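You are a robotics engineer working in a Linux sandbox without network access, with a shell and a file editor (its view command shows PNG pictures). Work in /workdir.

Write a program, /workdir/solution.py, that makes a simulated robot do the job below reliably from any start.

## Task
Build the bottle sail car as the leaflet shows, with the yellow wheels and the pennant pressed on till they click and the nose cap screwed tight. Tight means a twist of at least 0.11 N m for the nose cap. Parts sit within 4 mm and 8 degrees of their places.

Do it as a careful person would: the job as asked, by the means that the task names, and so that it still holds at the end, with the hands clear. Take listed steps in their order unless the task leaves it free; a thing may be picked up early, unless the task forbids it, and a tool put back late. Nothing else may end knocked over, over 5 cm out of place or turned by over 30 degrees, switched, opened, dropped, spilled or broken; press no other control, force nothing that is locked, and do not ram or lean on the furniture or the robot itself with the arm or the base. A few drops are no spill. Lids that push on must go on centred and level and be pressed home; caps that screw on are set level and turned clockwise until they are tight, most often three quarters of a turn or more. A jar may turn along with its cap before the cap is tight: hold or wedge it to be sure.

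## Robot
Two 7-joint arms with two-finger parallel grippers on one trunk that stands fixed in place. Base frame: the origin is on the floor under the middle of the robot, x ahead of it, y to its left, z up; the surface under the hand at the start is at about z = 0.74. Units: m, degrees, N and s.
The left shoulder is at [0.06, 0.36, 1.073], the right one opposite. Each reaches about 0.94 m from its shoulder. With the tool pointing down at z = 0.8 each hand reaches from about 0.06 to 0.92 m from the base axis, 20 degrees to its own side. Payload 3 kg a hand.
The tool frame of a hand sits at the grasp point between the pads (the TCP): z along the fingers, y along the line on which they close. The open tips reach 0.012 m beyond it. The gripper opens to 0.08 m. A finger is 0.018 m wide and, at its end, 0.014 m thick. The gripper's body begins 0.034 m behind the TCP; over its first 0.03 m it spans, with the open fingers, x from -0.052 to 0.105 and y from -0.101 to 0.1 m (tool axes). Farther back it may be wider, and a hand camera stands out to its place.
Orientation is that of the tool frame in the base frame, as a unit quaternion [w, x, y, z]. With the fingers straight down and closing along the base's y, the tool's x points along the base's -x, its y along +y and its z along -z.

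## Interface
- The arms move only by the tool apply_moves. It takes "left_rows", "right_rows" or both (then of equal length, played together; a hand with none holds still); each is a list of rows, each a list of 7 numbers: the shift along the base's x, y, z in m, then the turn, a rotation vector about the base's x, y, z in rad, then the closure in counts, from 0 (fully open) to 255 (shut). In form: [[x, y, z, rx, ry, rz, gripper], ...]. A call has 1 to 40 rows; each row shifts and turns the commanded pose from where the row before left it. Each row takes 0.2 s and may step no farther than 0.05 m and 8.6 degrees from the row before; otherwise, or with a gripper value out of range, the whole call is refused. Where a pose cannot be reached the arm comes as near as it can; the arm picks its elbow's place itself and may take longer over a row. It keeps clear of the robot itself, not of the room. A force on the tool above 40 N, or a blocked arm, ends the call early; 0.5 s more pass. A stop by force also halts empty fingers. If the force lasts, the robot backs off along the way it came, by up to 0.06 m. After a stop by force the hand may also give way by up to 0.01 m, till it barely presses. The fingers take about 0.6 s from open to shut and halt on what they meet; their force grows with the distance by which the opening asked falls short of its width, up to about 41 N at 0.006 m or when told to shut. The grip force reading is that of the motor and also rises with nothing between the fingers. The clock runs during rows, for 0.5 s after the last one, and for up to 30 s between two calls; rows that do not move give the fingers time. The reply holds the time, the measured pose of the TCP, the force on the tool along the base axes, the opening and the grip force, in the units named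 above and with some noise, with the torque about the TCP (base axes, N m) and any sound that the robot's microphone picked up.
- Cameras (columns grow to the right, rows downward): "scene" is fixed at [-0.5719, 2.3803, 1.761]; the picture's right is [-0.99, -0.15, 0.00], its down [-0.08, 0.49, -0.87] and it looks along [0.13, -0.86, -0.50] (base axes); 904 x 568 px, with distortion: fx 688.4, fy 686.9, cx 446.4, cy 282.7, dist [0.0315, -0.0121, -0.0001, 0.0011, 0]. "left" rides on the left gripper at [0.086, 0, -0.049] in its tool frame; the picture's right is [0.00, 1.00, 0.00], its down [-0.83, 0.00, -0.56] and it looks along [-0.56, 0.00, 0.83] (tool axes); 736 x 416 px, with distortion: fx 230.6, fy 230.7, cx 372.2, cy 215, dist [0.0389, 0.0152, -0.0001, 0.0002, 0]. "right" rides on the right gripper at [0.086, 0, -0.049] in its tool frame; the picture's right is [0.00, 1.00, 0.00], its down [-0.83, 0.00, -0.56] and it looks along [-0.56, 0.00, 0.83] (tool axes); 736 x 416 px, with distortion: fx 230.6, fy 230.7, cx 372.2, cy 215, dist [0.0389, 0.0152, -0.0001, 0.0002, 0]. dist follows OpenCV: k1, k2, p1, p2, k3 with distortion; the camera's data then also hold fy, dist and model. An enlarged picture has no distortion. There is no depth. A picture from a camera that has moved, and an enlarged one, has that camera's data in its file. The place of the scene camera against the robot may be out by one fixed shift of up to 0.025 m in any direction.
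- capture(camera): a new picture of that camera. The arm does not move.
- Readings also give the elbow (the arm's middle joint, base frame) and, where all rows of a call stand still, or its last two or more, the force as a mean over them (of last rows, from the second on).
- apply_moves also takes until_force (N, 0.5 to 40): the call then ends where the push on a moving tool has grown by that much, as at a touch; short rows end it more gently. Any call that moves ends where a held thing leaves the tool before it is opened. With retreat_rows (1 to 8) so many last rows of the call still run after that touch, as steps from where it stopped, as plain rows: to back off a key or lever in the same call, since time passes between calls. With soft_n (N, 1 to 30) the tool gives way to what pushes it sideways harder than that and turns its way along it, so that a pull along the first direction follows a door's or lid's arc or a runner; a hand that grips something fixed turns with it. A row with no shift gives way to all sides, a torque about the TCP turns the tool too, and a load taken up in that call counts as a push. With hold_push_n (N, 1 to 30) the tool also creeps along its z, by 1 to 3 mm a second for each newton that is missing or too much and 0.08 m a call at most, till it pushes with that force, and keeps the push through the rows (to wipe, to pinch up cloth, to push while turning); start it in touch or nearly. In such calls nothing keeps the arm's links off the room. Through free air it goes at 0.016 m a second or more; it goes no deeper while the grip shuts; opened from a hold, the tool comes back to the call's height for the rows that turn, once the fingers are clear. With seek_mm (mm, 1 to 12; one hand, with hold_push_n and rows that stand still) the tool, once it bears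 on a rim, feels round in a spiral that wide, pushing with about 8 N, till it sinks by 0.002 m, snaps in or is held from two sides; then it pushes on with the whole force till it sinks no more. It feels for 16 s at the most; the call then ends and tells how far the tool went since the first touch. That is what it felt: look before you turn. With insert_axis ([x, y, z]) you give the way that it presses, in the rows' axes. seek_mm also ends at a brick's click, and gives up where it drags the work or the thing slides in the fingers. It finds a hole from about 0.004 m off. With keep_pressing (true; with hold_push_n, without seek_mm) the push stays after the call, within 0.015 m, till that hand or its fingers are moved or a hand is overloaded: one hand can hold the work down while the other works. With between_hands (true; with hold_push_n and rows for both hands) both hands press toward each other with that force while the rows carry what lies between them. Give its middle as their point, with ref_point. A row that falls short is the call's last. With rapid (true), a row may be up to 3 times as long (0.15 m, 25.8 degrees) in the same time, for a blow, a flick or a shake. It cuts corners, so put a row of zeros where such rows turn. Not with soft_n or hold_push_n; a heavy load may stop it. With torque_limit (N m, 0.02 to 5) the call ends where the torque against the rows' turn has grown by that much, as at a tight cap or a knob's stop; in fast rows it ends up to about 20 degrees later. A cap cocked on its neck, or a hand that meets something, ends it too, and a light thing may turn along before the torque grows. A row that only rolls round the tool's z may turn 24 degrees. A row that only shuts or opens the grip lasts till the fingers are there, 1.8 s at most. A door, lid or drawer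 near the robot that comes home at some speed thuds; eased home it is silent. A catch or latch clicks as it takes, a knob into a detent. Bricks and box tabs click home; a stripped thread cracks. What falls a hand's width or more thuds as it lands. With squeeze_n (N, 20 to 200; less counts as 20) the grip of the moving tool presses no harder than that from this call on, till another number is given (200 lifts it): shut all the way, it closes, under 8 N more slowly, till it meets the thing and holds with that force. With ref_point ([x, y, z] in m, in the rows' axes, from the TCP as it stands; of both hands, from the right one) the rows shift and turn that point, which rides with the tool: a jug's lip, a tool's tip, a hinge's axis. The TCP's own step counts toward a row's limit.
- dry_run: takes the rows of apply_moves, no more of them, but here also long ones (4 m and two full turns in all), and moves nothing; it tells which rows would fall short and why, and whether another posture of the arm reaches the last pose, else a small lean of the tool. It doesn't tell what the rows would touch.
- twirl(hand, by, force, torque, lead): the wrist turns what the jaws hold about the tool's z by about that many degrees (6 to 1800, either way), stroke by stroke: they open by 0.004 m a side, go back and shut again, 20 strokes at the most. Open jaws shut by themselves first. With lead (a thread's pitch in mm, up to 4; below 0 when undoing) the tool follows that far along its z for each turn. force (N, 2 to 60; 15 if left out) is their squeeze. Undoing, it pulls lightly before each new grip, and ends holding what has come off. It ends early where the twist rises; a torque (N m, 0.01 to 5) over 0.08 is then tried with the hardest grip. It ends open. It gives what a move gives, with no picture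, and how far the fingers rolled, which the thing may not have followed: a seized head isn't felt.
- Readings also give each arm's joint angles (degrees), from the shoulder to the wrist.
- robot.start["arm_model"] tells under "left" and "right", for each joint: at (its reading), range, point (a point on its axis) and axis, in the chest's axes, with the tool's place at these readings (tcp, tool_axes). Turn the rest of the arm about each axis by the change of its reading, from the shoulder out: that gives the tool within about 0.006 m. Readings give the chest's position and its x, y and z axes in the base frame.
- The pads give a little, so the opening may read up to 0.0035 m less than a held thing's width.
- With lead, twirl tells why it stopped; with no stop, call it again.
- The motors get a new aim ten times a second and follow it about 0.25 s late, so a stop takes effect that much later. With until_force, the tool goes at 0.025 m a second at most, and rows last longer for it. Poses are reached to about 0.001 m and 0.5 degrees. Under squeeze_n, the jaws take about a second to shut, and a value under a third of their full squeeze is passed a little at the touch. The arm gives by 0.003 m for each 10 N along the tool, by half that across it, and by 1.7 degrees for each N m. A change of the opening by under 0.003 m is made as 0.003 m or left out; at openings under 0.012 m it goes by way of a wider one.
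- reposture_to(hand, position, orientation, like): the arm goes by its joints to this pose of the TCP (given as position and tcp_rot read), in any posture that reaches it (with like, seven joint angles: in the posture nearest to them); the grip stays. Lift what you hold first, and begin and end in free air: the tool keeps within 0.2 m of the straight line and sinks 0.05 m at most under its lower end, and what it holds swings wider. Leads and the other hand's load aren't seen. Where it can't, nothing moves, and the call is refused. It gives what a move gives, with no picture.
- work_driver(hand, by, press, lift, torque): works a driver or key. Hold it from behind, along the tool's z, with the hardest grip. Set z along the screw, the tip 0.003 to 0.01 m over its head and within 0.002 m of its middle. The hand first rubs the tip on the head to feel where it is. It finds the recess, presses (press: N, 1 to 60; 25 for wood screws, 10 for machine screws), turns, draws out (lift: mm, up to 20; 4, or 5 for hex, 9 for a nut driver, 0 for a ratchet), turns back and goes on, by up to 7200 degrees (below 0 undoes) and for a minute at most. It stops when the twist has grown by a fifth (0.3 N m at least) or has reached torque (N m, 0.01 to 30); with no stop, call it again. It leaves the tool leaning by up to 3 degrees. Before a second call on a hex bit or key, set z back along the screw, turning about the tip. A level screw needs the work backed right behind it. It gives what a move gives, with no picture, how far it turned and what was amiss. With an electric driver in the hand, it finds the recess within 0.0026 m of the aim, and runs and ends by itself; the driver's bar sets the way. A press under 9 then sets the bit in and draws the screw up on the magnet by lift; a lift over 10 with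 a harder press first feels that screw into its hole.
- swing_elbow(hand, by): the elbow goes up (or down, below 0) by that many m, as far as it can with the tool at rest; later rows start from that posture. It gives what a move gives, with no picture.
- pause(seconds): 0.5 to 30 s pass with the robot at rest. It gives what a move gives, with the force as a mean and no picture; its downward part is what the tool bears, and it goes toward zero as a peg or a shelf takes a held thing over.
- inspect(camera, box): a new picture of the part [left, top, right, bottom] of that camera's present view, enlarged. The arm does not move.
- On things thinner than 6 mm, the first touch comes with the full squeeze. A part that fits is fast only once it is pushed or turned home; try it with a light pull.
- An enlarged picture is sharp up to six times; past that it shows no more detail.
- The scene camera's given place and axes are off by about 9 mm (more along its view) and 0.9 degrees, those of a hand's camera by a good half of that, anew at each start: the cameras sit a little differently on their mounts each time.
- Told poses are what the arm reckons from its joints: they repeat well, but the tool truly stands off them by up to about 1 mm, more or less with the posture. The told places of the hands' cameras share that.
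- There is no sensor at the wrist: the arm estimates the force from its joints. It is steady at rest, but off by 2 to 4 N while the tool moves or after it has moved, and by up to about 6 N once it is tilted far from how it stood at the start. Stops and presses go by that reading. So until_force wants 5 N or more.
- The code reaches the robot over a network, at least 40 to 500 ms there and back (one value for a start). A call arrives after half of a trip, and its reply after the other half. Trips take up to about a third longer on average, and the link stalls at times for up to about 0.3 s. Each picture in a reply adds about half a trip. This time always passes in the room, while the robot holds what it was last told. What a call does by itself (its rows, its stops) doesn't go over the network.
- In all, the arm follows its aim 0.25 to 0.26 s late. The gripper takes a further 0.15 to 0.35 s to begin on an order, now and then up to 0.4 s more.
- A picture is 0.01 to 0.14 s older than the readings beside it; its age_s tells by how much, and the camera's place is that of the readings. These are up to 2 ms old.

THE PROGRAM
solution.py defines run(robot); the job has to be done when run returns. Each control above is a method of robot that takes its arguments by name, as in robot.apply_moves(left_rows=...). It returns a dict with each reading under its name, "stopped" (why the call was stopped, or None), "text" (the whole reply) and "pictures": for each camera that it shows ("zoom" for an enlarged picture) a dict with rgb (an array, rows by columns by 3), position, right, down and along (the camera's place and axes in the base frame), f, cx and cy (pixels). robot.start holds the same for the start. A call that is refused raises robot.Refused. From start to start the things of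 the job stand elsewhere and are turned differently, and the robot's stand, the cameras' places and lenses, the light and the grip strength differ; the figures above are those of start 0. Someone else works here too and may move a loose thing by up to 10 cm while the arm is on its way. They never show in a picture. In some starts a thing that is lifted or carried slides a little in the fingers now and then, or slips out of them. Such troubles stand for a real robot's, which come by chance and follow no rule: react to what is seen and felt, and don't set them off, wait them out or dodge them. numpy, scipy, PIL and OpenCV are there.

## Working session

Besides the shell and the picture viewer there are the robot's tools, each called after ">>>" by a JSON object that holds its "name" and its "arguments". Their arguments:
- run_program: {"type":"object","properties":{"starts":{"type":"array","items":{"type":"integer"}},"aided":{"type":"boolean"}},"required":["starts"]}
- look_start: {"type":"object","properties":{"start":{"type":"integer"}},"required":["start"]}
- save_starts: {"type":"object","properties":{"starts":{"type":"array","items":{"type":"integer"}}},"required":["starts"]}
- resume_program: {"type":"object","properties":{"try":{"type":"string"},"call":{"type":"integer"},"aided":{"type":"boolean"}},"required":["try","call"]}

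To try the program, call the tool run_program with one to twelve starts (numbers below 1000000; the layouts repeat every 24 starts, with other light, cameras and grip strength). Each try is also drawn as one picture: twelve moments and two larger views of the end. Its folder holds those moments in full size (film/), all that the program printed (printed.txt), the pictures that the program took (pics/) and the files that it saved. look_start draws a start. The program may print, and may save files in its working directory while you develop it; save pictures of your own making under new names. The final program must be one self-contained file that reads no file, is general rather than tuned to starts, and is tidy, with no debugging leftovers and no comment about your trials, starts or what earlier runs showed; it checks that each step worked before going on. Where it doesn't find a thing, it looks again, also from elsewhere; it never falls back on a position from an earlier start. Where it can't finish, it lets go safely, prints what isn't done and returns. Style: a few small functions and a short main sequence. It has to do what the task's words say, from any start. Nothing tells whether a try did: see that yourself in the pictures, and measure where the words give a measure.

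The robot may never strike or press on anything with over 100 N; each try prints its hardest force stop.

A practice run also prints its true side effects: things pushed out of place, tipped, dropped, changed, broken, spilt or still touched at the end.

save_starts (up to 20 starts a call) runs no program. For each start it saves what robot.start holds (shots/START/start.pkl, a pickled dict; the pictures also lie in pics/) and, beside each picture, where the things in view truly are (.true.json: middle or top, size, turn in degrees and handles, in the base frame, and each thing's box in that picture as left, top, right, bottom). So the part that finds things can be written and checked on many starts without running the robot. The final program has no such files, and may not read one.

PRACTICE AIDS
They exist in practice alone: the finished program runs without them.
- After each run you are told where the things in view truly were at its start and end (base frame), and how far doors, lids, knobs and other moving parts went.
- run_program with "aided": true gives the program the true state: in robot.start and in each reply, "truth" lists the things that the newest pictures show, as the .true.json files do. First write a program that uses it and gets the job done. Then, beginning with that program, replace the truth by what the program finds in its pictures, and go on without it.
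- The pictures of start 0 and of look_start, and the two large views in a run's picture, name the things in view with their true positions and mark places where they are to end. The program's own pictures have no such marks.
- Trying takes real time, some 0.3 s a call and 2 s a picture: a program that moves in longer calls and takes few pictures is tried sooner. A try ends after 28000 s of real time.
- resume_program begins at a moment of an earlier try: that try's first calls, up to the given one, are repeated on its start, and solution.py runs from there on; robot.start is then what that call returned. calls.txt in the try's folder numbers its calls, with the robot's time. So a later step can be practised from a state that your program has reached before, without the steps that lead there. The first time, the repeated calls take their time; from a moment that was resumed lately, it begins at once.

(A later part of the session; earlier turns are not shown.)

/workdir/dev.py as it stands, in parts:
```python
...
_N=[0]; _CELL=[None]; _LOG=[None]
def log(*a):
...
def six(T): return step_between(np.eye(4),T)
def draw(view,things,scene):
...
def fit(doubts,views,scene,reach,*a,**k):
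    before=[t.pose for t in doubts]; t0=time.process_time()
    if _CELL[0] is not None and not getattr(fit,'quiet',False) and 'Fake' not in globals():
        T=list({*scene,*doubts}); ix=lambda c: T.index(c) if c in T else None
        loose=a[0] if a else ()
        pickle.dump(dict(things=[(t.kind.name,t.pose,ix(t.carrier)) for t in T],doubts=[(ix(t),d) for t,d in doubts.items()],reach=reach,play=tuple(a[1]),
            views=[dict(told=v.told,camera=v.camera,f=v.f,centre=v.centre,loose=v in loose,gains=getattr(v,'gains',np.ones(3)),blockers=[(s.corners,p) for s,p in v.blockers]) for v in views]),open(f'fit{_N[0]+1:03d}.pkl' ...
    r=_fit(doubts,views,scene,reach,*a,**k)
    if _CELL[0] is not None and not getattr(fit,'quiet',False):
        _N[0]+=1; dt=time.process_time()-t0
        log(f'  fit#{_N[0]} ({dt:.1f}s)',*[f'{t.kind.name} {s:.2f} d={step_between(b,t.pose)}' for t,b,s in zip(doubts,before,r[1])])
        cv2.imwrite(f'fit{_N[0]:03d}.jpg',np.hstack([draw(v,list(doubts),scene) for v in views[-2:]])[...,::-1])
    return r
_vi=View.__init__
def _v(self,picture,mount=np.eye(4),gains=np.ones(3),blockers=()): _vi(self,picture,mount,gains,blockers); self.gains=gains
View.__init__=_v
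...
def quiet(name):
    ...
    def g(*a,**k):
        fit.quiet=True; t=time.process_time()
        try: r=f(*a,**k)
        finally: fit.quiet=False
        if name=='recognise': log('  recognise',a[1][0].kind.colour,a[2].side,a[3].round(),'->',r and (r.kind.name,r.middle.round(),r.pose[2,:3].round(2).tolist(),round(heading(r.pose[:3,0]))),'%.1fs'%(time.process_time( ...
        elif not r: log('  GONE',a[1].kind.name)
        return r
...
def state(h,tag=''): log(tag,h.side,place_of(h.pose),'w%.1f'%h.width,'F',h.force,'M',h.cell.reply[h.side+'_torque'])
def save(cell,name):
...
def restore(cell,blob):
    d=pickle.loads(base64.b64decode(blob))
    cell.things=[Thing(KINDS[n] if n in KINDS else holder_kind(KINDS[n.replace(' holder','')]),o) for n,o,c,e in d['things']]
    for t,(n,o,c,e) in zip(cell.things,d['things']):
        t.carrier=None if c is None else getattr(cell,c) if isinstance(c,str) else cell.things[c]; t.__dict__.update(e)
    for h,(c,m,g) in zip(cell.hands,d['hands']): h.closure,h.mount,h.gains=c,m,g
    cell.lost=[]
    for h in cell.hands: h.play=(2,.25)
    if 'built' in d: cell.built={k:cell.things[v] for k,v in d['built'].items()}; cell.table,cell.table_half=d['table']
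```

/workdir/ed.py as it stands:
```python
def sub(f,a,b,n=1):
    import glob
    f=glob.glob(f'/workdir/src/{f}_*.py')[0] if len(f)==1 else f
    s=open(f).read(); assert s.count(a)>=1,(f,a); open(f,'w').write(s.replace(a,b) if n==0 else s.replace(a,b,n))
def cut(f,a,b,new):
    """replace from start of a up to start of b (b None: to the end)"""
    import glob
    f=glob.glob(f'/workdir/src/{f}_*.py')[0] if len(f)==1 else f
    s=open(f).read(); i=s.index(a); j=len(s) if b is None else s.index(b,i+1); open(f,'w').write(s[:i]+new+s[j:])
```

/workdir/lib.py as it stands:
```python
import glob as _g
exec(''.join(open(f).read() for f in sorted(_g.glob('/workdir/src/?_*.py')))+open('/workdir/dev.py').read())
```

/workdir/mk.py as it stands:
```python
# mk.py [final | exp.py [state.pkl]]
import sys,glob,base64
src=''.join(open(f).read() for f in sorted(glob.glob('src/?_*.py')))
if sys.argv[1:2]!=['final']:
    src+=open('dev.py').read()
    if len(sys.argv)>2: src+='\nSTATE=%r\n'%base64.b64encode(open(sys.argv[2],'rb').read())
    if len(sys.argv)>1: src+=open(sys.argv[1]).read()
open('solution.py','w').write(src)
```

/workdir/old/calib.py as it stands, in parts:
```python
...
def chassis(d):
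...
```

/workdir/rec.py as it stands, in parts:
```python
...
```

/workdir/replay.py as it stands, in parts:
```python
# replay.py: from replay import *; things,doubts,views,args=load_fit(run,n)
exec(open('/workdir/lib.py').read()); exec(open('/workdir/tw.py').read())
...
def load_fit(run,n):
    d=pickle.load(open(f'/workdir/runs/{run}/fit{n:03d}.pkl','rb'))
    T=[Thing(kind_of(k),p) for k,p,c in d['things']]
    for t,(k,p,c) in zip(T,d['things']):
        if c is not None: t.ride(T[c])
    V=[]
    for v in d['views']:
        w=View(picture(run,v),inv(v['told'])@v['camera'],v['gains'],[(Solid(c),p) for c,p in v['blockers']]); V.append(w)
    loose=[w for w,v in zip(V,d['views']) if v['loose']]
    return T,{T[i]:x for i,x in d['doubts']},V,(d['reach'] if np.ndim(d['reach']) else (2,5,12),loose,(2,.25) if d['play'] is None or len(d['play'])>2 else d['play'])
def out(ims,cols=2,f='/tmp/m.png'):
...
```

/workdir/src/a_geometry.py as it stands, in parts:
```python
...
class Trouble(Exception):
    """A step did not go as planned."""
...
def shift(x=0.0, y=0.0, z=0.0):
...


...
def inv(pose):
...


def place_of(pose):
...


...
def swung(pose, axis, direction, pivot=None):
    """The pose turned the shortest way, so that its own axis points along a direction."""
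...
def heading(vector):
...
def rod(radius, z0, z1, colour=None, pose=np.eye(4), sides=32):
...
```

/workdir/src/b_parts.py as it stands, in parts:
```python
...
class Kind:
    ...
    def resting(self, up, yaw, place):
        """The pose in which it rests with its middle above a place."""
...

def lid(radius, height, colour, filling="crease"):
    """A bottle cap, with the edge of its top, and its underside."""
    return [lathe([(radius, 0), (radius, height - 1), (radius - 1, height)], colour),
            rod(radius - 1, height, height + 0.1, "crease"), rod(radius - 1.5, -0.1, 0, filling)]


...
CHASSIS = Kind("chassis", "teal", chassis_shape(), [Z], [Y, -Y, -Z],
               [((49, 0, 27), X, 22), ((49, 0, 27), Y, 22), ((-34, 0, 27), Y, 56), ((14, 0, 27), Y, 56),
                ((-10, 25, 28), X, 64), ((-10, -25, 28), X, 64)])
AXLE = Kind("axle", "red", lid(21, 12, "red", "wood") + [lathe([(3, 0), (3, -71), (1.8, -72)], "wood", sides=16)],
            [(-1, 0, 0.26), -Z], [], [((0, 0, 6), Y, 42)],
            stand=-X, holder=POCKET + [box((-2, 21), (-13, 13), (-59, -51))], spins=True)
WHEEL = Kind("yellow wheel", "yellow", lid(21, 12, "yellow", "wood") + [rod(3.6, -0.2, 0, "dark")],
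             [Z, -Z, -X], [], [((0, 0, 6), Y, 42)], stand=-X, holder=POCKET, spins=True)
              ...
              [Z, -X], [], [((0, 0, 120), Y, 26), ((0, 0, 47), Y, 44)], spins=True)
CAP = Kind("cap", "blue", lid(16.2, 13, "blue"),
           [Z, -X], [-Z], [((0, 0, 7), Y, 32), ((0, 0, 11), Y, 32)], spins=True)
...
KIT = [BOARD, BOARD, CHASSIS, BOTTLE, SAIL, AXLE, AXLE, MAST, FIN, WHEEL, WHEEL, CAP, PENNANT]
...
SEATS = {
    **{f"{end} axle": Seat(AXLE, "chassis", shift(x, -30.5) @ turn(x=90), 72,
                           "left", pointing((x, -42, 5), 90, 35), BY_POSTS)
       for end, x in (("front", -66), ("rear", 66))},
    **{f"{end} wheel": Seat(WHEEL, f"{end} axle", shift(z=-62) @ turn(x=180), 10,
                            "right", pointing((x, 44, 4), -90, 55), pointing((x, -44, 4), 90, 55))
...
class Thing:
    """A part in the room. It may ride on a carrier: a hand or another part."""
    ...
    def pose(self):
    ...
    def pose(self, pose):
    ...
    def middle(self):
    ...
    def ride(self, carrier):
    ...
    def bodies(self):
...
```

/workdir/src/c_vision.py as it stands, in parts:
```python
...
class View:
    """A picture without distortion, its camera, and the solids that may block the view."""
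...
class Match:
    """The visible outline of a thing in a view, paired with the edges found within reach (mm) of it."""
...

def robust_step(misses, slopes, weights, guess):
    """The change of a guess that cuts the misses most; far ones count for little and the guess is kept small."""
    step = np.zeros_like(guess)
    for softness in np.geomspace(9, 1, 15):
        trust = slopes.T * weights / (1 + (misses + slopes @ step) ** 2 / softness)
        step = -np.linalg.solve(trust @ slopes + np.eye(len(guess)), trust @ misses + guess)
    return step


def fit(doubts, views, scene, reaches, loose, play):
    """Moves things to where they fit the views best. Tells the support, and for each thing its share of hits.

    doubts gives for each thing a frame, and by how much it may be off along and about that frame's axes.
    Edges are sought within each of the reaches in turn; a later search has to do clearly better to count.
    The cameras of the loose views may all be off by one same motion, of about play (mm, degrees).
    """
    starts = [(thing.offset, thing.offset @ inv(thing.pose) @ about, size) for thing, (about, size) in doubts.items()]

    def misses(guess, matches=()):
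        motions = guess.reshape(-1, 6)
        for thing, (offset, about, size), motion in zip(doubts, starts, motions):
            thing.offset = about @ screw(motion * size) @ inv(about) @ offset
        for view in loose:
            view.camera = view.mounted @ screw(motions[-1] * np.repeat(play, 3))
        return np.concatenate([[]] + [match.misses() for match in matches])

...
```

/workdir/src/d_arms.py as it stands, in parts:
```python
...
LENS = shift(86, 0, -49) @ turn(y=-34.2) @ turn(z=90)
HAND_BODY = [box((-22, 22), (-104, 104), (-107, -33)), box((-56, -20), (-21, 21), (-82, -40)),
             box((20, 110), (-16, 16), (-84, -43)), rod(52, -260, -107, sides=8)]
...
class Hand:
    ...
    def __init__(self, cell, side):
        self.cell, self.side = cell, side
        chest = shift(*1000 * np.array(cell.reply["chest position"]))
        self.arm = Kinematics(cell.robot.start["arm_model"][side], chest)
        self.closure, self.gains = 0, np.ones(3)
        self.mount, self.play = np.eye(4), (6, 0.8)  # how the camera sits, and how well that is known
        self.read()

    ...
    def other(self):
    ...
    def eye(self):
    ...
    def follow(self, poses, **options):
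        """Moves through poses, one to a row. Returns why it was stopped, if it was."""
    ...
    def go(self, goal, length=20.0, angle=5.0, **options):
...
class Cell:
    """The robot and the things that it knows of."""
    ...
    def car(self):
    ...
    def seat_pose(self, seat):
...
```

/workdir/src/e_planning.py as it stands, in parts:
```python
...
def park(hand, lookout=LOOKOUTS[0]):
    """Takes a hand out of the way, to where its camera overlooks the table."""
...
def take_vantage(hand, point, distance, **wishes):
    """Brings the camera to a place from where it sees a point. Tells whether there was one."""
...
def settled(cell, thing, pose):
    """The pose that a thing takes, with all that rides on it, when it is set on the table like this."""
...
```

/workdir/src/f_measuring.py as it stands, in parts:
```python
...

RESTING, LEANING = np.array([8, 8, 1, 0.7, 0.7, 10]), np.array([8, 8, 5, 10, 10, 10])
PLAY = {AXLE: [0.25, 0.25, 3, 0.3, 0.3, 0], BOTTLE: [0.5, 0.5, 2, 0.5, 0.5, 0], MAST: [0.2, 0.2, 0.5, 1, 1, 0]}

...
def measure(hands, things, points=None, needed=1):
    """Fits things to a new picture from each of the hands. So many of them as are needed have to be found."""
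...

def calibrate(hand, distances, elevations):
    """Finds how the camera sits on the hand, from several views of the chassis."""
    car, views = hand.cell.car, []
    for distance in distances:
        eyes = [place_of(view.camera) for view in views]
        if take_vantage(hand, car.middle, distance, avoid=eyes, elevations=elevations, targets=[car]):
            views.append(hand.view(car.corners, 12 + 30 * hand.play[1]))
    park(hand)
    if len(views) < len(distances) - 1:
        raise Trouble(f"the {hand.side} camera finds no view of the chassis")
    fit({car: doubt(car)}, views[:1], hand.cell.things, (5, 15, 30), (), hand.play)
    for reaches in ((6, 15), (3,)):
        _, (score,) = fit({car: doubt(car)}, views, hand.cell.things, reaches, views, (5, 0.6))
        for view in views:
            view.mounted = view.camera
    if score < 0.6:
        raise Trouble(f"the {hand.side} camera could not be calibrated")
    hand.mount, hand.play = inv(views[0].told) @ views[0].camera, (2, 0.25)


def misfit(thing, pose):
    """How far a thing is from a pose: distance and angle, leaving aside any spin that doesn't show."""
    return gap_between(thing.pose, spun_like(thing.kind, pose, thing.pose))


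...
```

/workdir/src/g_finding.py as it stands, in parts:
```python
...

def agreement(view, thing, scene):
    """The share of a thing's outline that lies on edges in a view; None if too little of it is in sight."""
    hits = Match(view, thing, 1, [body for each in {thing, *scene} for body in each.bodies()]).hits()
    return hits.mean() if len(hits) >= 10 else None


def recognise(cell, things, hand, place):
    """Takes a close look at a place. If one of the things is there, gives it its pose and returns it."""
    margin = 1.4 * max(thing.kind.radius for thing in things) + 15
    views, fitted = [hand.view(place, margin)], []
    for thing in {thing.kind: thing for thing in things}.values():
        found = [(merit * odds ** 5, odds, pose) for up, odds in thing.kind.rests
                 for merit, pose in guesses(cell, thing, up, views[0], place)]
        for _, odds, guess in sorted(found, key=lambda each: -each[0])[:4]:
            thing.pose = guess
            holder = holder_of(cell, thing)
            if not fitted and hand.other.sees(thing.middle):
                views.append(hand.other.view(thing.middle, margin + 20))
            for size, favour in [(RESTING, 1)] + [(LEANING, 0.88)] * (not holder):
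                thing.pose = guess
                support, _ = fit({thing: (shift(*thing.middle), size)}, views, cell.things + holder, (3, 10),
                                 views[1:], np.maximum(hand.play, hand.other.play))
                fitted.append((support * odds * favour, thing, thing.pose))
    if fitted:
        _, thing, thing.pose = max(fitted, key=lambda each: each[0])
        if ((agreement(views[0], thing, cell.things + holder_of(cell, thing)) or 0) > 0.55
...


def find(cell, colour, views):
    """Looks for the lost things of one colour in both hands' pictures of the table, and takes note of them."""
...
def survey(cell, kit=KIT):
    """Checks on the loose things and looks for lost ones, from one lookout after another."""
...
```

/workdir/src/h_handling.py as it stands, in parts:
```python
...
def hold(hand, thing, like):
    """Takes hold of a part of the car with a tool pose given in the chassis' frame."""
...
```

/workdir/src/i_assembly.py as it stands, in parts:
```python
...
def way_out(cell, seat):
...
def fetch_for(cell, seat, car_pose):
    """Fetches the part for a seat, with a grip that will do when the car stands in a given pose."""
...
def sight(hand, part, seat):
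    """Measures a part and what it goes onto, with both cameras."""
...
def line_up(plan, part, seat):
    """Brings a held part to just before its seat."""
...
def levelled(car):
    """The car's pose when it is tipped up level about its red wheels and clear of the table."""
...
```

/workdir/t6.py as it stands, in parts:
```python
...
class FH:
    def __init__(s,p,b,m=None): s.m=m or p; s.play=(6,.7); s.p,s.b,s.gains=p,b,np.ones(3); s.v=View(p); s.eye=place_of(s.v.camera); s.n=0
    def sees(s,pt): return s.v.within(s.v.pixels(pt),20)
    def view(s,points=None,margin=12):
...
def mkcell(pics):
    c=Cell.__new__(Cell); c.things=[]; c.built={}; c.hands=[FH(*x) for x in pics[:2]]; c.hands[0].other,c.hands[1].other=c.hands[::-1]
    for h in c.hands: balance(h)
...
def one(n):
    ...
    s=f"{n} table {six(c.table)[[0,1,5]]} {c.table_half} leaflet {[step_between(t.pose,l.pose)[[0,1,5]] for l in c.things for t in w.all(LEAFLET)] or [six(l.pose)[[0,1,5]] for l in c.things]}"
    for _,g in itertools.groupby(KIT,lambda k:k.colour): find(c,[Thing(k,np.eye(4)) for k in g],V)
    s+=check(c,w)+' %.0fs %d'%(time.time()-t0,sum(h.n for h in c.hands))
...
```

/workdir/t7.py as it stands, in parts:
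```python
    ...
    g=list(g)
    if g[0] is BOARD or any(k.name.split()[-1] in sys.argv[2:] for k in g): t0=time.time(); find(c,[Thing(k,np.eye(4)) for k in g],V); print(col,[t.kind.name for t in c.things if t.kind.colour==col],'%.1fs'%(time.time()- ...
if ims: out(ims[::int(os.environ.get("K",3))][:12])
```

```bash
cd /workdir && cat runs/019_start24/log.txt; grep -v "^ *[0-9.]* *[lr] " runs/019_start29/log.txt | cut -c1-200 | tail -42;  grep "ERR\|GONE\|mount\|None" runs/019_start32/log.txt
```

```text
   0.0 look_round 
   6.5 survey  [  ]
  14.7   recognise wood left [563. 434. 780.] -> ('parts board', array([615., 428., 742.]), [0.0, 0.01, 1.0], 81) 0.7s
  14.7   recognise wood right [ 579. -204.  780.] -> ('parts board', array([ 637., -167.,  742.]), [-0.0, -0.0, 1.0], 92) 1.0s
  14.7   recognise teal left [586. 179. 780.] -> ('chassis', array([607., 149., 759.]), [-0.0, -0.01, 1.0], -124) 3.5s
  14.7 calibrate left [400 380 360 340] [55 70]
  55.2   fit#1 (0.3s) chassis 0.95 d=[-0.6 -1.5  1.  -0.   0.  -0.3]
  55.2   fit#2 (0.7s) chassis 0.91 d=[ 2.8 -3.4  0.1 -0.7 -0.6 -0.5]
  55.2   fit#3 (0.6s) chassis 0.91 d=[ 0.  -0.   0.  -0.  -0.  -0.1]
  55.2 calibrate right [400 380 360 340] [55 70]
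  83.2   fit#4 (0.3s) chassis 0.87 d=[ 2.5  0.1  2.1  0.3 -0.3  0.4]
  83.2   fit#5 (0.6s) chassis 0.96 d=[-3.2 -1.8 -0.7 -0.3  0.4  0.2]
  83.2   fit#6 (0.5s) chassis 0.96 d=[ 0.  -0.  -0.1  0.   0.   0. ]
  83.2 look_round 
  89.6 survey  [            ]
  97.1   recognise wood left [569. 432. 780.] -> ('parts board', array([623., 425., 742.]), [0.0, 0.01, 1.0], 81) 0.8s
  97.1   recognise wood right [ 574. -205.  780.] -> ('parts board', array([ 632., -167.,  740.]), [-0.0, 0.0, 1.0], 92) 0.7s
  97.1   recognise teal left [589. 175. 780.] -> ('chassis', array([609., 145., 760.]), [-0.01, -0.0, 1.0], -125) 3.4s
  97.1   recognise orange left [919. 445. 780.] -> ('bottle', array([924., 445., 801.]), [0.01, 0.01, 1.0], 2) 1.6s
  97.1   recognise pink right [ 667. -146.  780.] -> ('sail', array([ 685., -130.,  795.]), [-0.03, 0.0, 1.0], -88) 2.1s
  97.1   recognise red left [540. 511. 780.] -> ('axle', array([579., 507., 770.]), [-1.0, 0.0, -0.02], -14) 4.0s
  97.1   recognise red left [528. 439. 780.] -> ('axle', array([567., 434., 769.]), [-1.0, 0.0, -0.01], -30) 4.0s
  97.1   recognise red right [ 740. -231.  780.] -> ('mast', array([ 706., -247.,  836.]), [0.01, -0.0, 1.0], 5) 2.1s
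  97.1   recognise yellow right [ 572. -235.  780.] -> ('fin', array([ 574., -231.,  774.]), [0.01, 0.0, 1.0], -87) 3.4s
  97.1   recognise yellow left [702. 485. 780.] -> ('yellow wheel', array([703., 489., 769.]), [-1.0, 0.0, 0.02], -9) 1.9s
  97.1   recognise yellow left [691. 413. 780.] -> ('yellow wheel', array([690., 415., 768.]), [-1.0, 0.0, 0.01], 2) 2.4s
  97.1   recognise blue left [643. 542. 780.] -> None 3.2s
  97.1   recognise blue right [639. 483. 780.] -> ('cap', array([664., 558., 752.]), [0.05, -0.33, -0.94], -177) 1.5s
  97.1   recognise purple right [ 635. -248.  780.] -> ('pennant', array([ 663., -229.,  754.]), [-0.22, 0.98, 0.01], 70) 3.6s
  97.1 calibrate left [320 300 280 170 150] [30 45 65]
 178.3   fit#7 (0.5s) chassis 1.00 d=[ 2.9  0.4 -0.6 -0.1  0.  -0.2]
 178.3   fit#8 (1.1s) chassis 0.63 d=[-2.7 -2.2  0.4 -0.4  0.1  0.6]
 178.3   fit#9 (0.6s) chassis 0.63 d=[ 0.  -0.   0.3 -0.  -0.   0. ]
 178.3 calibrate right [320 300 280 170 150] [30 45 65]
 222.7   fit#10 (0.5s) chassis 0.03 d=[16.9  4.5  0.7  0.2 -0.1  2.6]
 222.7   fit#11 (1.1s) chassis 0.03 d=[-0.1 -0.1  0.3  0.2 -0.4  0.7]
 222.7   fit#12 (0.5s) chassis 0.03 d=[ 0.1  0.   0.1 -0.  -0.2  0. ]
 222.7 calibrate TROUBLE the right camera could not be calibrated
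 105.2   recognise wood left [698. 326. 780.] -> ('parts board', array([768., 318., 743.]), [-0.01, 0.02, 1.0], 0) 0.8s
 105.2   recognise wood right [ 680. -253.  780.] -> ('parts board', array([ 745., -219.,  742.]), [-0.0, 0.01, 1.0], 88) 0.8s
 105.2   recognise teal right [689.  12. 780.] -> ('chassis', array([725.,  40., 762.]), [0.0, -0.01, 1.0], -76) 3.1s
 105.2   recognise orange left [584. 226. 780.] -> ('bottle', array([592., 220., 802.]), [0.0, -0.0, 1.0], -3) 1.9s
 105.2   recognise pink right [ 775. -198.  780.] -> ('sail', array([ 800., -183.,  795.]), [-0.03, -0.01, 1.0], -92) 2.2s
 105.2   recognise red left [660. 389. 780.] -> ('axle', array([705., 388., 768.]), [-1.0, 0.0, -0.0], -2) 4.1s
 105.2   recognise red left [659. 316. 780.] -> ('axle', array([704., 313., 769.]), [-1.0, 0.0, -0.01], -13) 4.0s
 105.2   recognise red left [817. 776. 780.] -> None 0.4s
 105.2   recognise red left [804. 748. 780.] -> None 0.6s
 105.2   recognise red left [719. 758. 780.] -> None 0.5s
 105.2   recognise red left [742. 756. 780.] -> None 0.6s
 105.2   recognise red left [ 858. -377.  780.] -> ('mast', array([ 812., -303.,  837.]), [0.02, -0.01, 1.0], 2) 2.6s
 105.2   recognise yellow right [ 679. -281.  780.] -> ('fin', array([ 682., -277.,  773.]), [0.01, 0.0, 1.0], -90) 3.6s
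 105.2   recognise yellow left [831. 390. 780.] -> ('yellow wheel', array([829., 389., 768.]), [-1.0, -0.0, 0.02], -11) 1.7s
 105.2   recognise yellow left [828. 318. 780.] -> ('yellow wheel', array([829., 314., 768.]), [-1.0, -0.0, 0.02], -10) 1.9s
 105.2   recognise blue left [846. 504. 780.] -> ('cap', array([898., 514., 746.]), [-0.0, 0.0, 1.0], 1) 2.6s
 105.2   recognise purple left [611. -78. 780.] -> ('pennant', array([ 637., -124.,  754.]), [-0.21, 0.98, -0.0], -23) 3.4s
 105.2 calibrate left [320 300 280 170 150] [30 45 65]
 189.5   fit#7 (0.5s) chassis 0.98 d=[-2.   0.6 -0.8 -0.1  0.1  0.1]
 189.5   fit#8 (1.0s) chassis 0.89 d=[-0.1  0.4  1.1  0.2 -0.2 -0.1]
 189.5   fit#9 (0.5s) chassis 0.90 d=[-0.   0.   0.1 -0.  -0.  -0. ]
 189.5 calibrate right [320 300 280 170 150] [30 45 65]
 238.4   fit#10 (0.6s) chassis 0.97 d=[ 1.1 -2.  -0.7 -0.2  0.2 -0.2]
 238.4   fit#11 (1.9s) chassis 0.94 d=[ 0.5  0.1 -0.1  0.1 -0.3  0.3]
 238.4   fit#12 (0.8s) chassis 0.94 d=[ 0.  0. -0.  0. -0.  0.]
 238.4 mount left [1.67, -2.82, 4.7, -0.3, 0.59, 0.32]
 238.4 mount right [-3.5, 1.96, -1.41, -0.11, -0.23, -0.42]
 238.4 SAVED found t=238.40
 238.4 survey 
 238.4 ERR chassis [ 0.5 -1.   0.3] 0.0
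 238.4 ERR axle [-1.   0.3 -1.7] 0.0
 238.4 ERR axle [-0.5 -0.  -1.3] 0.0
 238.4 ERR bottle [-0.9 -0.6 -0.7] 0.0
 238.4 ERR mast [ 2.1 -1.9  0. ] 1.0
 238.4 ERR sail [-0.5 -1.5  0. ] 2.0
 238.4 ERR fin [ 0.1 -1.  -0.8] 2.0
 238.4 ERR yellow wheel [ 0.1  0.  -1.8] 1.0
 238.4 ERR yellow wheel [ 0.7 -0.2 -1.7] 1.0
 238.4 ERR cap [-3.7  0.5 -0.3] 0.0
 238.4 ERR pennant [ 0.4 -0.6 -0. ] 11.0
 238.4 ERR parts board [ 6.1  0.5 -2.9] 180.0
 238.4 ERR parts board [10.   4.6 -1.5] 91.0
 106.8   recognise red left [802. 814. 780.] -> None 0.5s
 242.7 mount left [1.23, 0.82, -22.87, -0.15, 0.19, 0.49]
 242.7 mount right [2.34, -0.11, 3.58, 0.0, 0.22, -0.17]
 242.7 ERR chassis [-1.5 -0.4  3.7] 0.0
 242.7 ERR axle [ 3.1  0.4 -0.7] 0.0
 242.7 ERR axle [ 2.2 -0.2 -0.9] 0.0
 242.7 ERR bottle [ 1.7 -1.3 -0.9] 0.0
 242.7 ERR mast [1.6 5.  0.3] 1.0
 242.7 ERR sail [-4.9  1.  -0.7] 2.0
 242.7 ERR fin [-4.8 -0.   1.8] 1.0
 242.7 ERR yellow wheel [4.2 0.1 0.4] 1.0
 242.7 ERR yellow wheel [ 4.3 -0.4 -1. ] 2.0
 242.7 ERR cap [-6.2  0.1  0.4] 0.0
 242.7 ERR pennant [-2.4  3.   0.7] 11.0
 242.7 ERR parts board [ 6.2 -1.5 -0.7] 180.0
 242.7 ERR parts board [ 2.5  4.2 -4.3] 180.0
```

```bash
cd /workdir && cat mont.py; ls runs/019_start24/pics | wc -l; awk '$2>96 && $2<224' runs/019_start24/calls.txt | cut -c1-150 | tail -36; ls runs/019_start24/pics | grep json | tail -22 | tr '\n' ' '
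```

```text
import sys,glob
from PIL import Image
# mont.py out cols rot files...
out,cols,rot=sys.argv[1],int(sys.argv[2]),int(sys.argv[3]); fs=sys.argv[4:]
ims=[Image.open(f).convert('RGB').rotate(rot) for f in fs]
w=max(i.width for i in ims);h=max(i.height for i in ims)
W=Image.new('RGB',(w*cols,h*((len(ims)+cols-1)//cols)))
for i,m in enumerate(ims): W.paste(m,(w*(i%cols),h*(i//cols)))
W.save(out)
134
62 119.4 s inspect
63 120.4 s inspect
64 123.2 s inspect
65 124.0 s inspect
66 125.5 s inspect
67 126.2 s inspect
68 128.3 s inspect
69 128.8 s inspect
70 131.8 s inspect
71 132.2 s inspect
72 133.7 s inspect
73 135.1 s inspect
74 141.8 s apply_moves
75 141.9 s inspect
76 148.5 s apply_moves
77 148.6 s inspect
78 153.3 s apply_moves
79 153.4 s inspect
80 159.8 s apply_moves
81 160.0 s inspect
82 169.7 s apply_moves
83 171.2 s apply_moves
84 171.3 s inspect
85 178.3 s apply_moves
86 185.9 s apply_moves
87 186.0 s inspect
88 191.4 s apply_moves
89 191.6 s inspect
90 199.3 s apply_moves
91 199.5 s inspect
92 209.3 s apply_moves
93 210.8 s apply_moves
94 210.9 s inspect
95 217.0 s apply_moves
96 217.1 s inspect
97 222.7 s apply_moves
078_zoom.json 080_zoom.json 081_zoom.json 082_zoom.json 083_zoom.json 084_zoom.json 086_zoom.json 087_zoom.json 088_zoom.json 089_zoom.json 090_zoom.json 092_zoom.json 095_zoom.json 097_zoom.json 100_zoom.json 102_zoom.json 106_zoom.json 110_zoom.json 112_zoom.json 115_zoom.json 119_zoom.json 121_zoom.json 
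```

```bash
cd /workdir/runs/019_start24/pics && python ../../../mont.py /tmp/m.png 3 180 08[2346]_zoom.png 09[257]_zoom.png 10[026]_zoom.png 11[02]_zoom.png && python -c "
from PIL import Image
im=Image.open('/tmp/m.png'); im.resize((im.width*2//3,im.height*2//3)).save('/tmp/m.png')"
```

```text
(no output)
```

View /tmp/m.png

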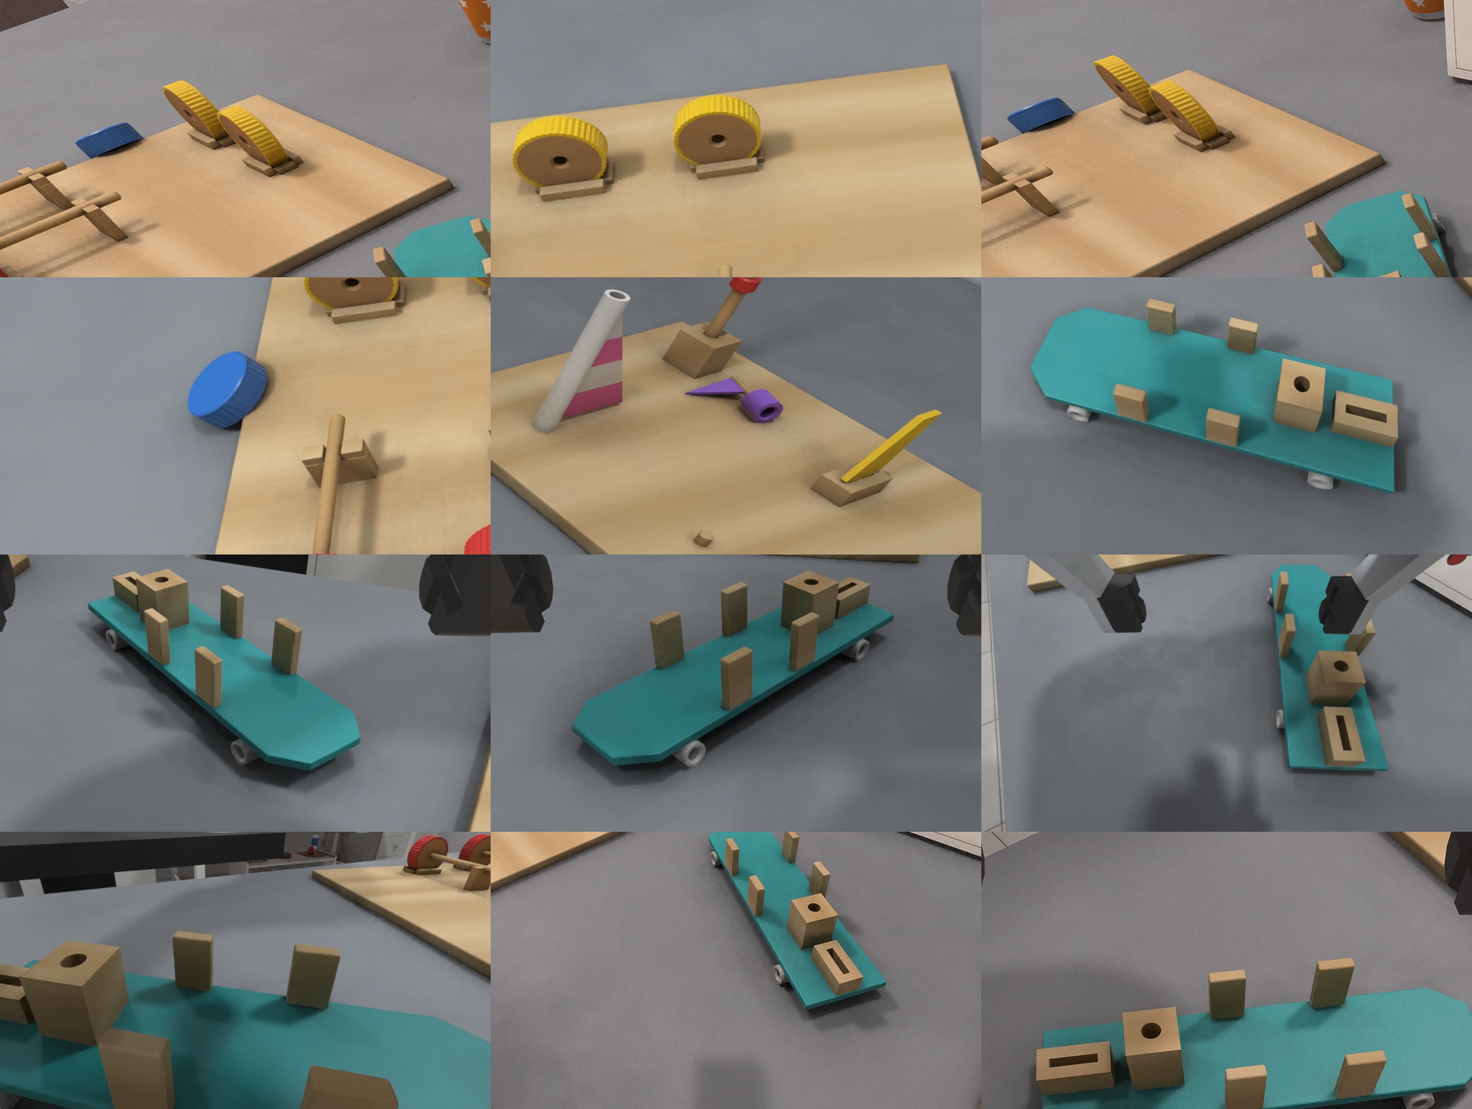

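```bash
cd /workdir && grep "fit#" runs/019_start32/log.txt; cat > t8.py <<'E'
from replay import *
import sys
run=sys.argv[1]
for n in map(int,sys.argv[2:]):
  for fs in (0.97,0.985,1,1.015,1.03):
    T,D,V,a=load_fit(run,n)
    for v in V: v.f*=fs
    for r in ((6,15),(3,),(2,)):
        s=fit({t:(shift(*t.middle),RESTING) for t in D},V,T,r,V,(10,.7))
        for v in V: v.mounted=v.camera
    print(n,fs,'%.3f %.3f'%(s[0],s[1][0]),six(inv(V[0].told)@V[0].camera).round(2).tolist(),list(D)[0].middle)
E
python t8.py 019_start32 9 12;
```

```text
  62.0   fit#1 (0.3s) chassis 0.47 d=[12.  -8.7 -2.6  1.6  0.3  0.2]
  62.0   fit#2 (1.0s) chassis 0.93 d=[-8.9  5.6  2.1 -1.6 -0.4 -0.9]
  62.0   fit#3 (0.3s) chassis 0.92 d=[-0.   0.   0.6 -0.  -0.   0. ]
  91.5   fit#4 (0.4s) chassis 0.99 d=[-2.1 -4.   1.3 -0.2  0.1  0.3]
  91.5   fit#5 (0.7s) chassis 0.97 d=[-0.1  4.  -3.5 -0.1 -0.1  0.1]
  91.5   fit#6 (0.3s) chassis 0.97 d=[ 0.   0.  -0.3 -0.  -0.   0. ]
 193.1   fit#7 (0.4s) chassis 0.91 d=[ 7.  -2.4  2.3 -0.2 -0.4 -0.6]
 193.1   fit#8 (1.1s) chassis 0.93 d=[-0.  -0.1 -0.1  0.3  0.   0. ]
 193.1   fit#9 (0.5s) chassis 0.93 d=[ 0.  0. -0.  0. -0. -0.]
 242.7   fit#10 (0.6s) chassis 0.98 d=[-2.2  0.1 -2.  -0.4  0.1  0.4]
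 242.7   fit#11 (1.6s) chassis 0.83 d=[-0.6  0.   3.1  0.2 -0.  -0. ]
 242.7   fit#12 (0.6s) chassis 0.87 d=[-0.2 -0.5  0.7 -0.1 -0.1  0.2]
9 0.97 2.846 0.845 [0.59, -0.29, -15.09, 0.05, 0.34, 0.41] [720.4 122.5 760.2]
9 0.985 3.175 0.878 [0.99, 0.3, -19.32, -0.08, 0.23, 0.4] [720.4 122.6 762. ]
9 1 3.328 0.929 [1.23, 0.83, -22.87, -0.15, 0.19, 0.49] [720.5 122.8 763.1]
9 1.015 2.963 0.808 [1.52, 0.56, -26.93, -0.24, 0.13, 0.56] [720.6 123.  763.5]
9 1.03 2.762 0.784 [1.9, 0.01, -31.88, -0.44, 0.07, 0.72] [720.5 123.2 764.4]
12 0.97 2.779 0.661 [5.05, -2.06, 12.57, 0.04, -0.41, 0.2] [717.8 123.4 761.5]
12 0.985 3.044 0.754 [4.09, -2.04, 9.15, 0.17, -0.19, 0.27] [718.  123.7 760.5]
12 1 3.125 0.875 [1.79, 0.03, 3.3, 0.02, 0.33, -0.25] [717.5 122.2 764.9]
12 1.015 3.323 0.888 [3.83, -0.5, 1.24, 0.06, -0.1, 0.14] [717.9 123.5 763.8]
12 1.03 2.927 0.825 [4.13, -0.77, -1.01, 0.15, -0.2, 0.26] [718.2 123.8 763.1]
```

```bash
cd /workdir && cat > t8.py <<'E'
from replay import *
import sys
run=sys.argv[1]; n=int(sys.argv[2])
T,D,V,a=load_fit(run,n); car=list(D)[0]
for v in V: v.mounted=v.camera=v.told
car.pose=CHASSIS.resting(Z,heading(car.pose[:3,0]),np.r_[car.middle[:2],740])
for r in ((6,15,30),(3,),):
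    s=fit({t:(shift(*t.middle),RESTING) for t in D},V,T,r,V,(7,.7))
    for v in V: v.mounted=v.camera
    print(n,'%.3f %.3f'%(s[0],s[1][0]),six(inv(V[0].told)@V[0].camera).round(2).tolist(),car.middle,[agreement(v,car,T).round(2).item() for v in V])
out([draw(v,[car],T) for v in V])
E
python t8.py 019_start32 12;
```

```text
12 3.009 0.850 [3.37, -0.63, 4.05, -0.02, -0.01, -0.02] [717.7 123.  764.2] [0.98, 0.98, 0.83, 0.59, 0.88]
12 3.107 0.864 [2.33, -0.1, 3.57, 0.0, 0.22, -0.17] [717.5 122.5 764.9] [0.98, 0.96, 0.8, 0.82, 0.78]
```

View /tmp/m.png

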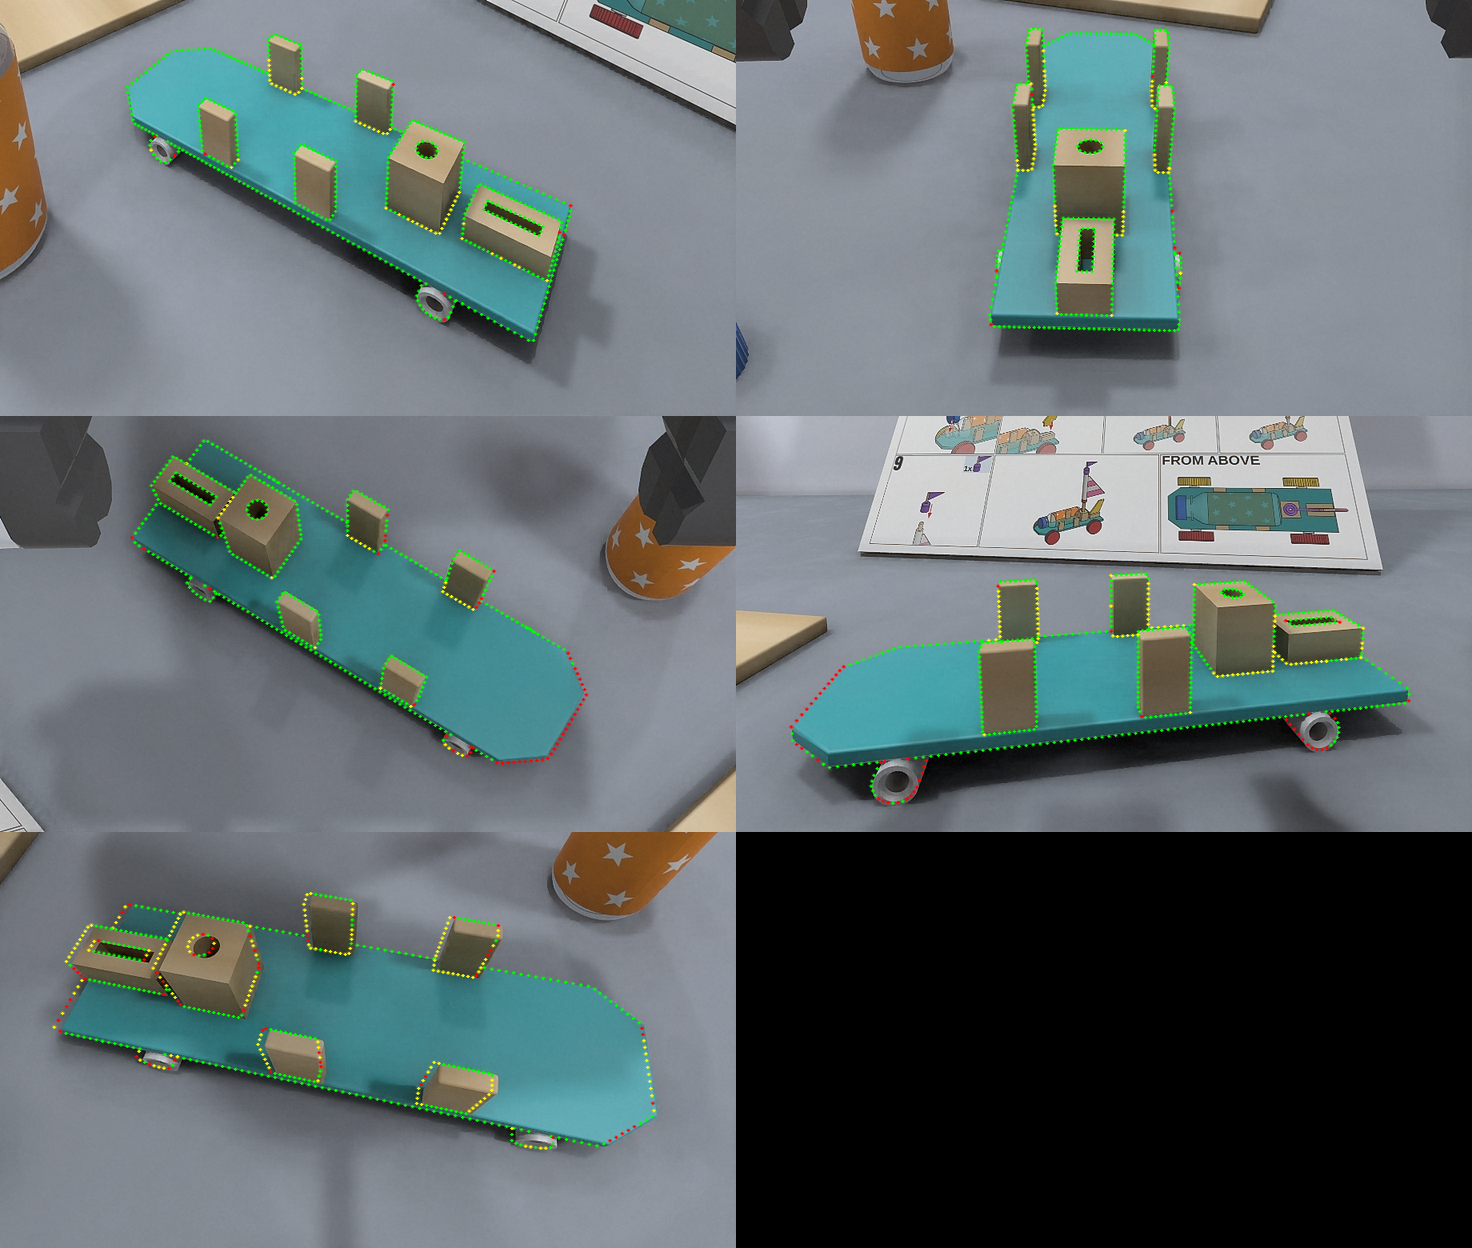

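```bash
cd /workdir && python - <<'E'
from ed import *
cut('f','def calibrate','def misfit','''def calibrate(hand, distances, elevations):
    """Finds how the camera sits on the hand, from several views of the chassis."""
    cell, car, views = hand.cell, hand.cell.car, []
    for distance in distances:
        eyes = [place_of(view.camera) for view in views]
        if take_vantage(hand, car.middle, distance, avoid=eyes, elevations=elevations, targets=[car]):
            views.append(hand.view(car.corners, 10 + 2 * hand.play[2]))
            car.pose = settled(cell, car, swung(car.pose, Z, Z))
            fit({car: (shift(*car.middle), FLAT)}, views, cell.things, (4, 12, 30), views, UNTRUED)
            if (agreement(views[-1], car, cell.things) or 0) < 0.45:
                raise Trouble("the chassis is not where it was")
    if len(views) < len(distances) - 1:
        raise Trouble(f"the {hand.side} camera finds no view of the chassis")
    hand.mount, hand.play = inv(views[0].told) @ views[0].camera, TRUED
    park(hand)


''')
sub('f','''RESTING, LEANING = np.array([8, 8, 1, 0.7, 0.7, 10]), np.array([8, 8, 5, 10, 10, 10])
''','''FLAT, RESTING, LEANING = np.array([[10, 10, 0.03, 0.02, 0.02, 10], [8, 8, 1, 0.7, 0.7, 10], [8, 8, 5, 10, 10, 10]])
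''')
sub('d','''self.mount, self.play = np.eye(4), (6, 0.8)  # how the camera sits, and how well that is known''','''self.mount, self.play = np.eye(4), UNTRUED''')
sub('d','''HAND_BODY = [''','''UNTRUED, TRUED = np.array([[6, 6, 12, 0.7, 0.7, 0.7], [2, 2, 2, 0.25, 0.25, 0.25]])  # how far a camera may be off
HAND_BODY = [''')
sub('c','motions[-1] * np.repeat(play, 3)','motions[-1] * play')
sub('c','of about play (mm, degrees)','of about the size of play')
cut('g','def agreement','def recognise','')
sub('c','''def robust_step''','''def agreement(view, thing, scene):
    """The share of a thing's outline that lies on edges in a view; None if too little of it is in sight."""
    hits = Match(view, thing, 1, [body for each in {thing, *scene} for body in each.bodies()]).hits()
    return hits.mean() if len(hits) >= 10 else None


def robust_step''')
sub('b','''def lid(radius, height, colour, filling="crease"):''','''def lid(radius, height, colour, filling="wood", wall=1.5):''')
sub('b','rod(radius - 1.5, -0.1','rod(radius - wall, -0.1')
sub('b','lid(21, 12, "red", "wood")','lid(21, 12, "red")'); sub('b','lid(21, 12, "yellow", "wood")','lid(21, 12, "yellow")')
sub('b','lid(16.2, 13, "blue")','lid(16.2, 13, "blue", "dark", 3)')
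sub('dev.py','h.play=(2,.25)','h.play=TRUED')
sub('t6.py','s.play=(6,.7)','s.play=UNTRUED')
sub('t6.py','c.built={};','c.built={}; c.lost=[Thing(k,np.eye(4)) for k in KIT];')
sub('t6.py','for _,g in itertools.groupby(KIT,lambda k:k.colour): find(c,[Thing(k,np.eye(4)) for k in g],V)','for col in dict.fromkeys(k.colour for k in KIT): find(c,col,V)')
sub('t7.py','find(c,[Thing(k,np.eye(4)) for k in g],V)','find(c,col,V)')
sub('replay.py',"(2,.25) if d['play'] is None or len(d['play'])>2 else d['play']","np.array(d['play']) if d['play'] is not None and len(d['play'])==6 else TRUED")
# record recognise inputs
sub('dev.py','''        fit.quiet=True; t=time.process_time()
''','''        fit.quiet=True; t=time.process_time()
        if name=='recognise' and 'Fake' not in globals() and _CELL[0]:
            _N[0]+=1; log('  rec#%d'%_N[0]); rec=dict(things=[(t.kind.name,t.pose) for t in a[0].things],cand=[t.kind.name for t in a[1]],place=a[3],table=(a[0].table,a[0].table_half),play=np.maximum(a[2].play,a[2].other.play)); del _V[:]
''')
sub('dev.py','''        if name=='recognise': log(''','''        if name=='recognise' and 'Fake' not in globals() and _CELL[0]: pickle.dump(dict(rec,views=[vdict(v) for v in _V]),open(f'rec{_N[0]:03d}.pkl','wb'))
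        if name=='recognise' and _CELL[0]: log(''')
sub('dev.py',"elif not r: log('  GONE'","elif name!='recognise' and not r: log('  GONE'")
sub('dev.py','''_vi(self,picture,mount,gains,blockers); self.gains=gains''','''_vi(self,picture,mount,gains,blockers); self.gains=gains; _V.append(self); del _V[:-4]''')
sub('dev.py','''_vi=View.__init__''','''_V=[]
def vdict(v): return dict(told=v.told,camera=v.mounted,f=v.f,centre=v.centre,gains=v.gains,blockers=[(s.corners,p) for s,p in v.blockers])
_vi=View.__init__''')
sub('dev.py',"_N[0]+=1; log('  rec#%d'%_N[0]);","_N[0]+=1;")
sub('dev.py',"log('  recognise',","log('  recognise#%d'%_N[0],")
E
export OMP_NUM_THREADS=1 OPENBLAS_NUM_THREADS=1; for s in 24 25 30; do K=1 python t7.py $s cap | sort -k2 -r | head -5; done
```

```text
wood ['parts board', 'parts board'] 1.3s
blue ['cap'] 1.3s
cap 0.56 0.98 10.0 24.0 [658.9 554.4 751.6]
cap 0.54 1.00 11.0 104.0 [656.8 552.7 752.8]
cap 0.54 0.98 10.0 103.0 [657.7 553.3 751.7]
wood ['parts board', 'parts board'] 1.4s
blue ['cap'] 2.4s
cap 0.88 0.76 8.0 103.0 [553.9  16.3 753.4]
cap 0.85 0.75 9.0 104.0 [553.8  16.1 753.6]
cap 0.76 0.51 6.0 0.0 [555.4  19.2 752.1]
wood ['parts board', 'parts board'] 1.4s
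blue ['cap'] 1.3s
cap 0.59 1.00 10.0 0.0 [678.9 511.1 752.5]
cap 0.57 1.00 14.0 90.0 [675.  509.5 755.3]
cap 0.57 1.00 14.0 90.0 [675.  509.5 755.3]
```

```bash
cd /workdir && cat > e12.py <<'E'
def run(robot):
    cell=Cell(robot); L,R=cell.hands; restore(cell,STATE); car=cell.car
    seat=SEATS['rear wheel']; axle=cell.built[seat.base]
    survey(cell)
    wheel,plan=fetch_for(cell,seat,levelled(car))
    park(R); save(cell,'wheel')
    hold(L,axle,seat.hold); car.ride(L)
    L.go(levelled(car)@inv(car.offset),3,2); measure([L],[axle,car]); state(L,'level')
    line_up(plan,wheel,seat); save(cell,'lined')
    way=way_out(cell,seat)
    for i in range(26):
        R.follow([shift(*-1.5*way)@R.pose]*3); log('push',i,'out %.1f'%((place_of(wheel.pose)-place_of(cell.seat_pose(seat)))@way),'F %.1f %.1f'%(R.force@way,L.force@way),R.force,L.force,place_of(L.pose))
        if abs(R.force@way)>32: break
    sight(R,wheel,seat); log(misfit(wheel,cell.seat_pose(seat))); save(cell,'pressed')
E
python mk.py e12.py runs/015_start1/state_down.pkl
```

```text
(no output)
```

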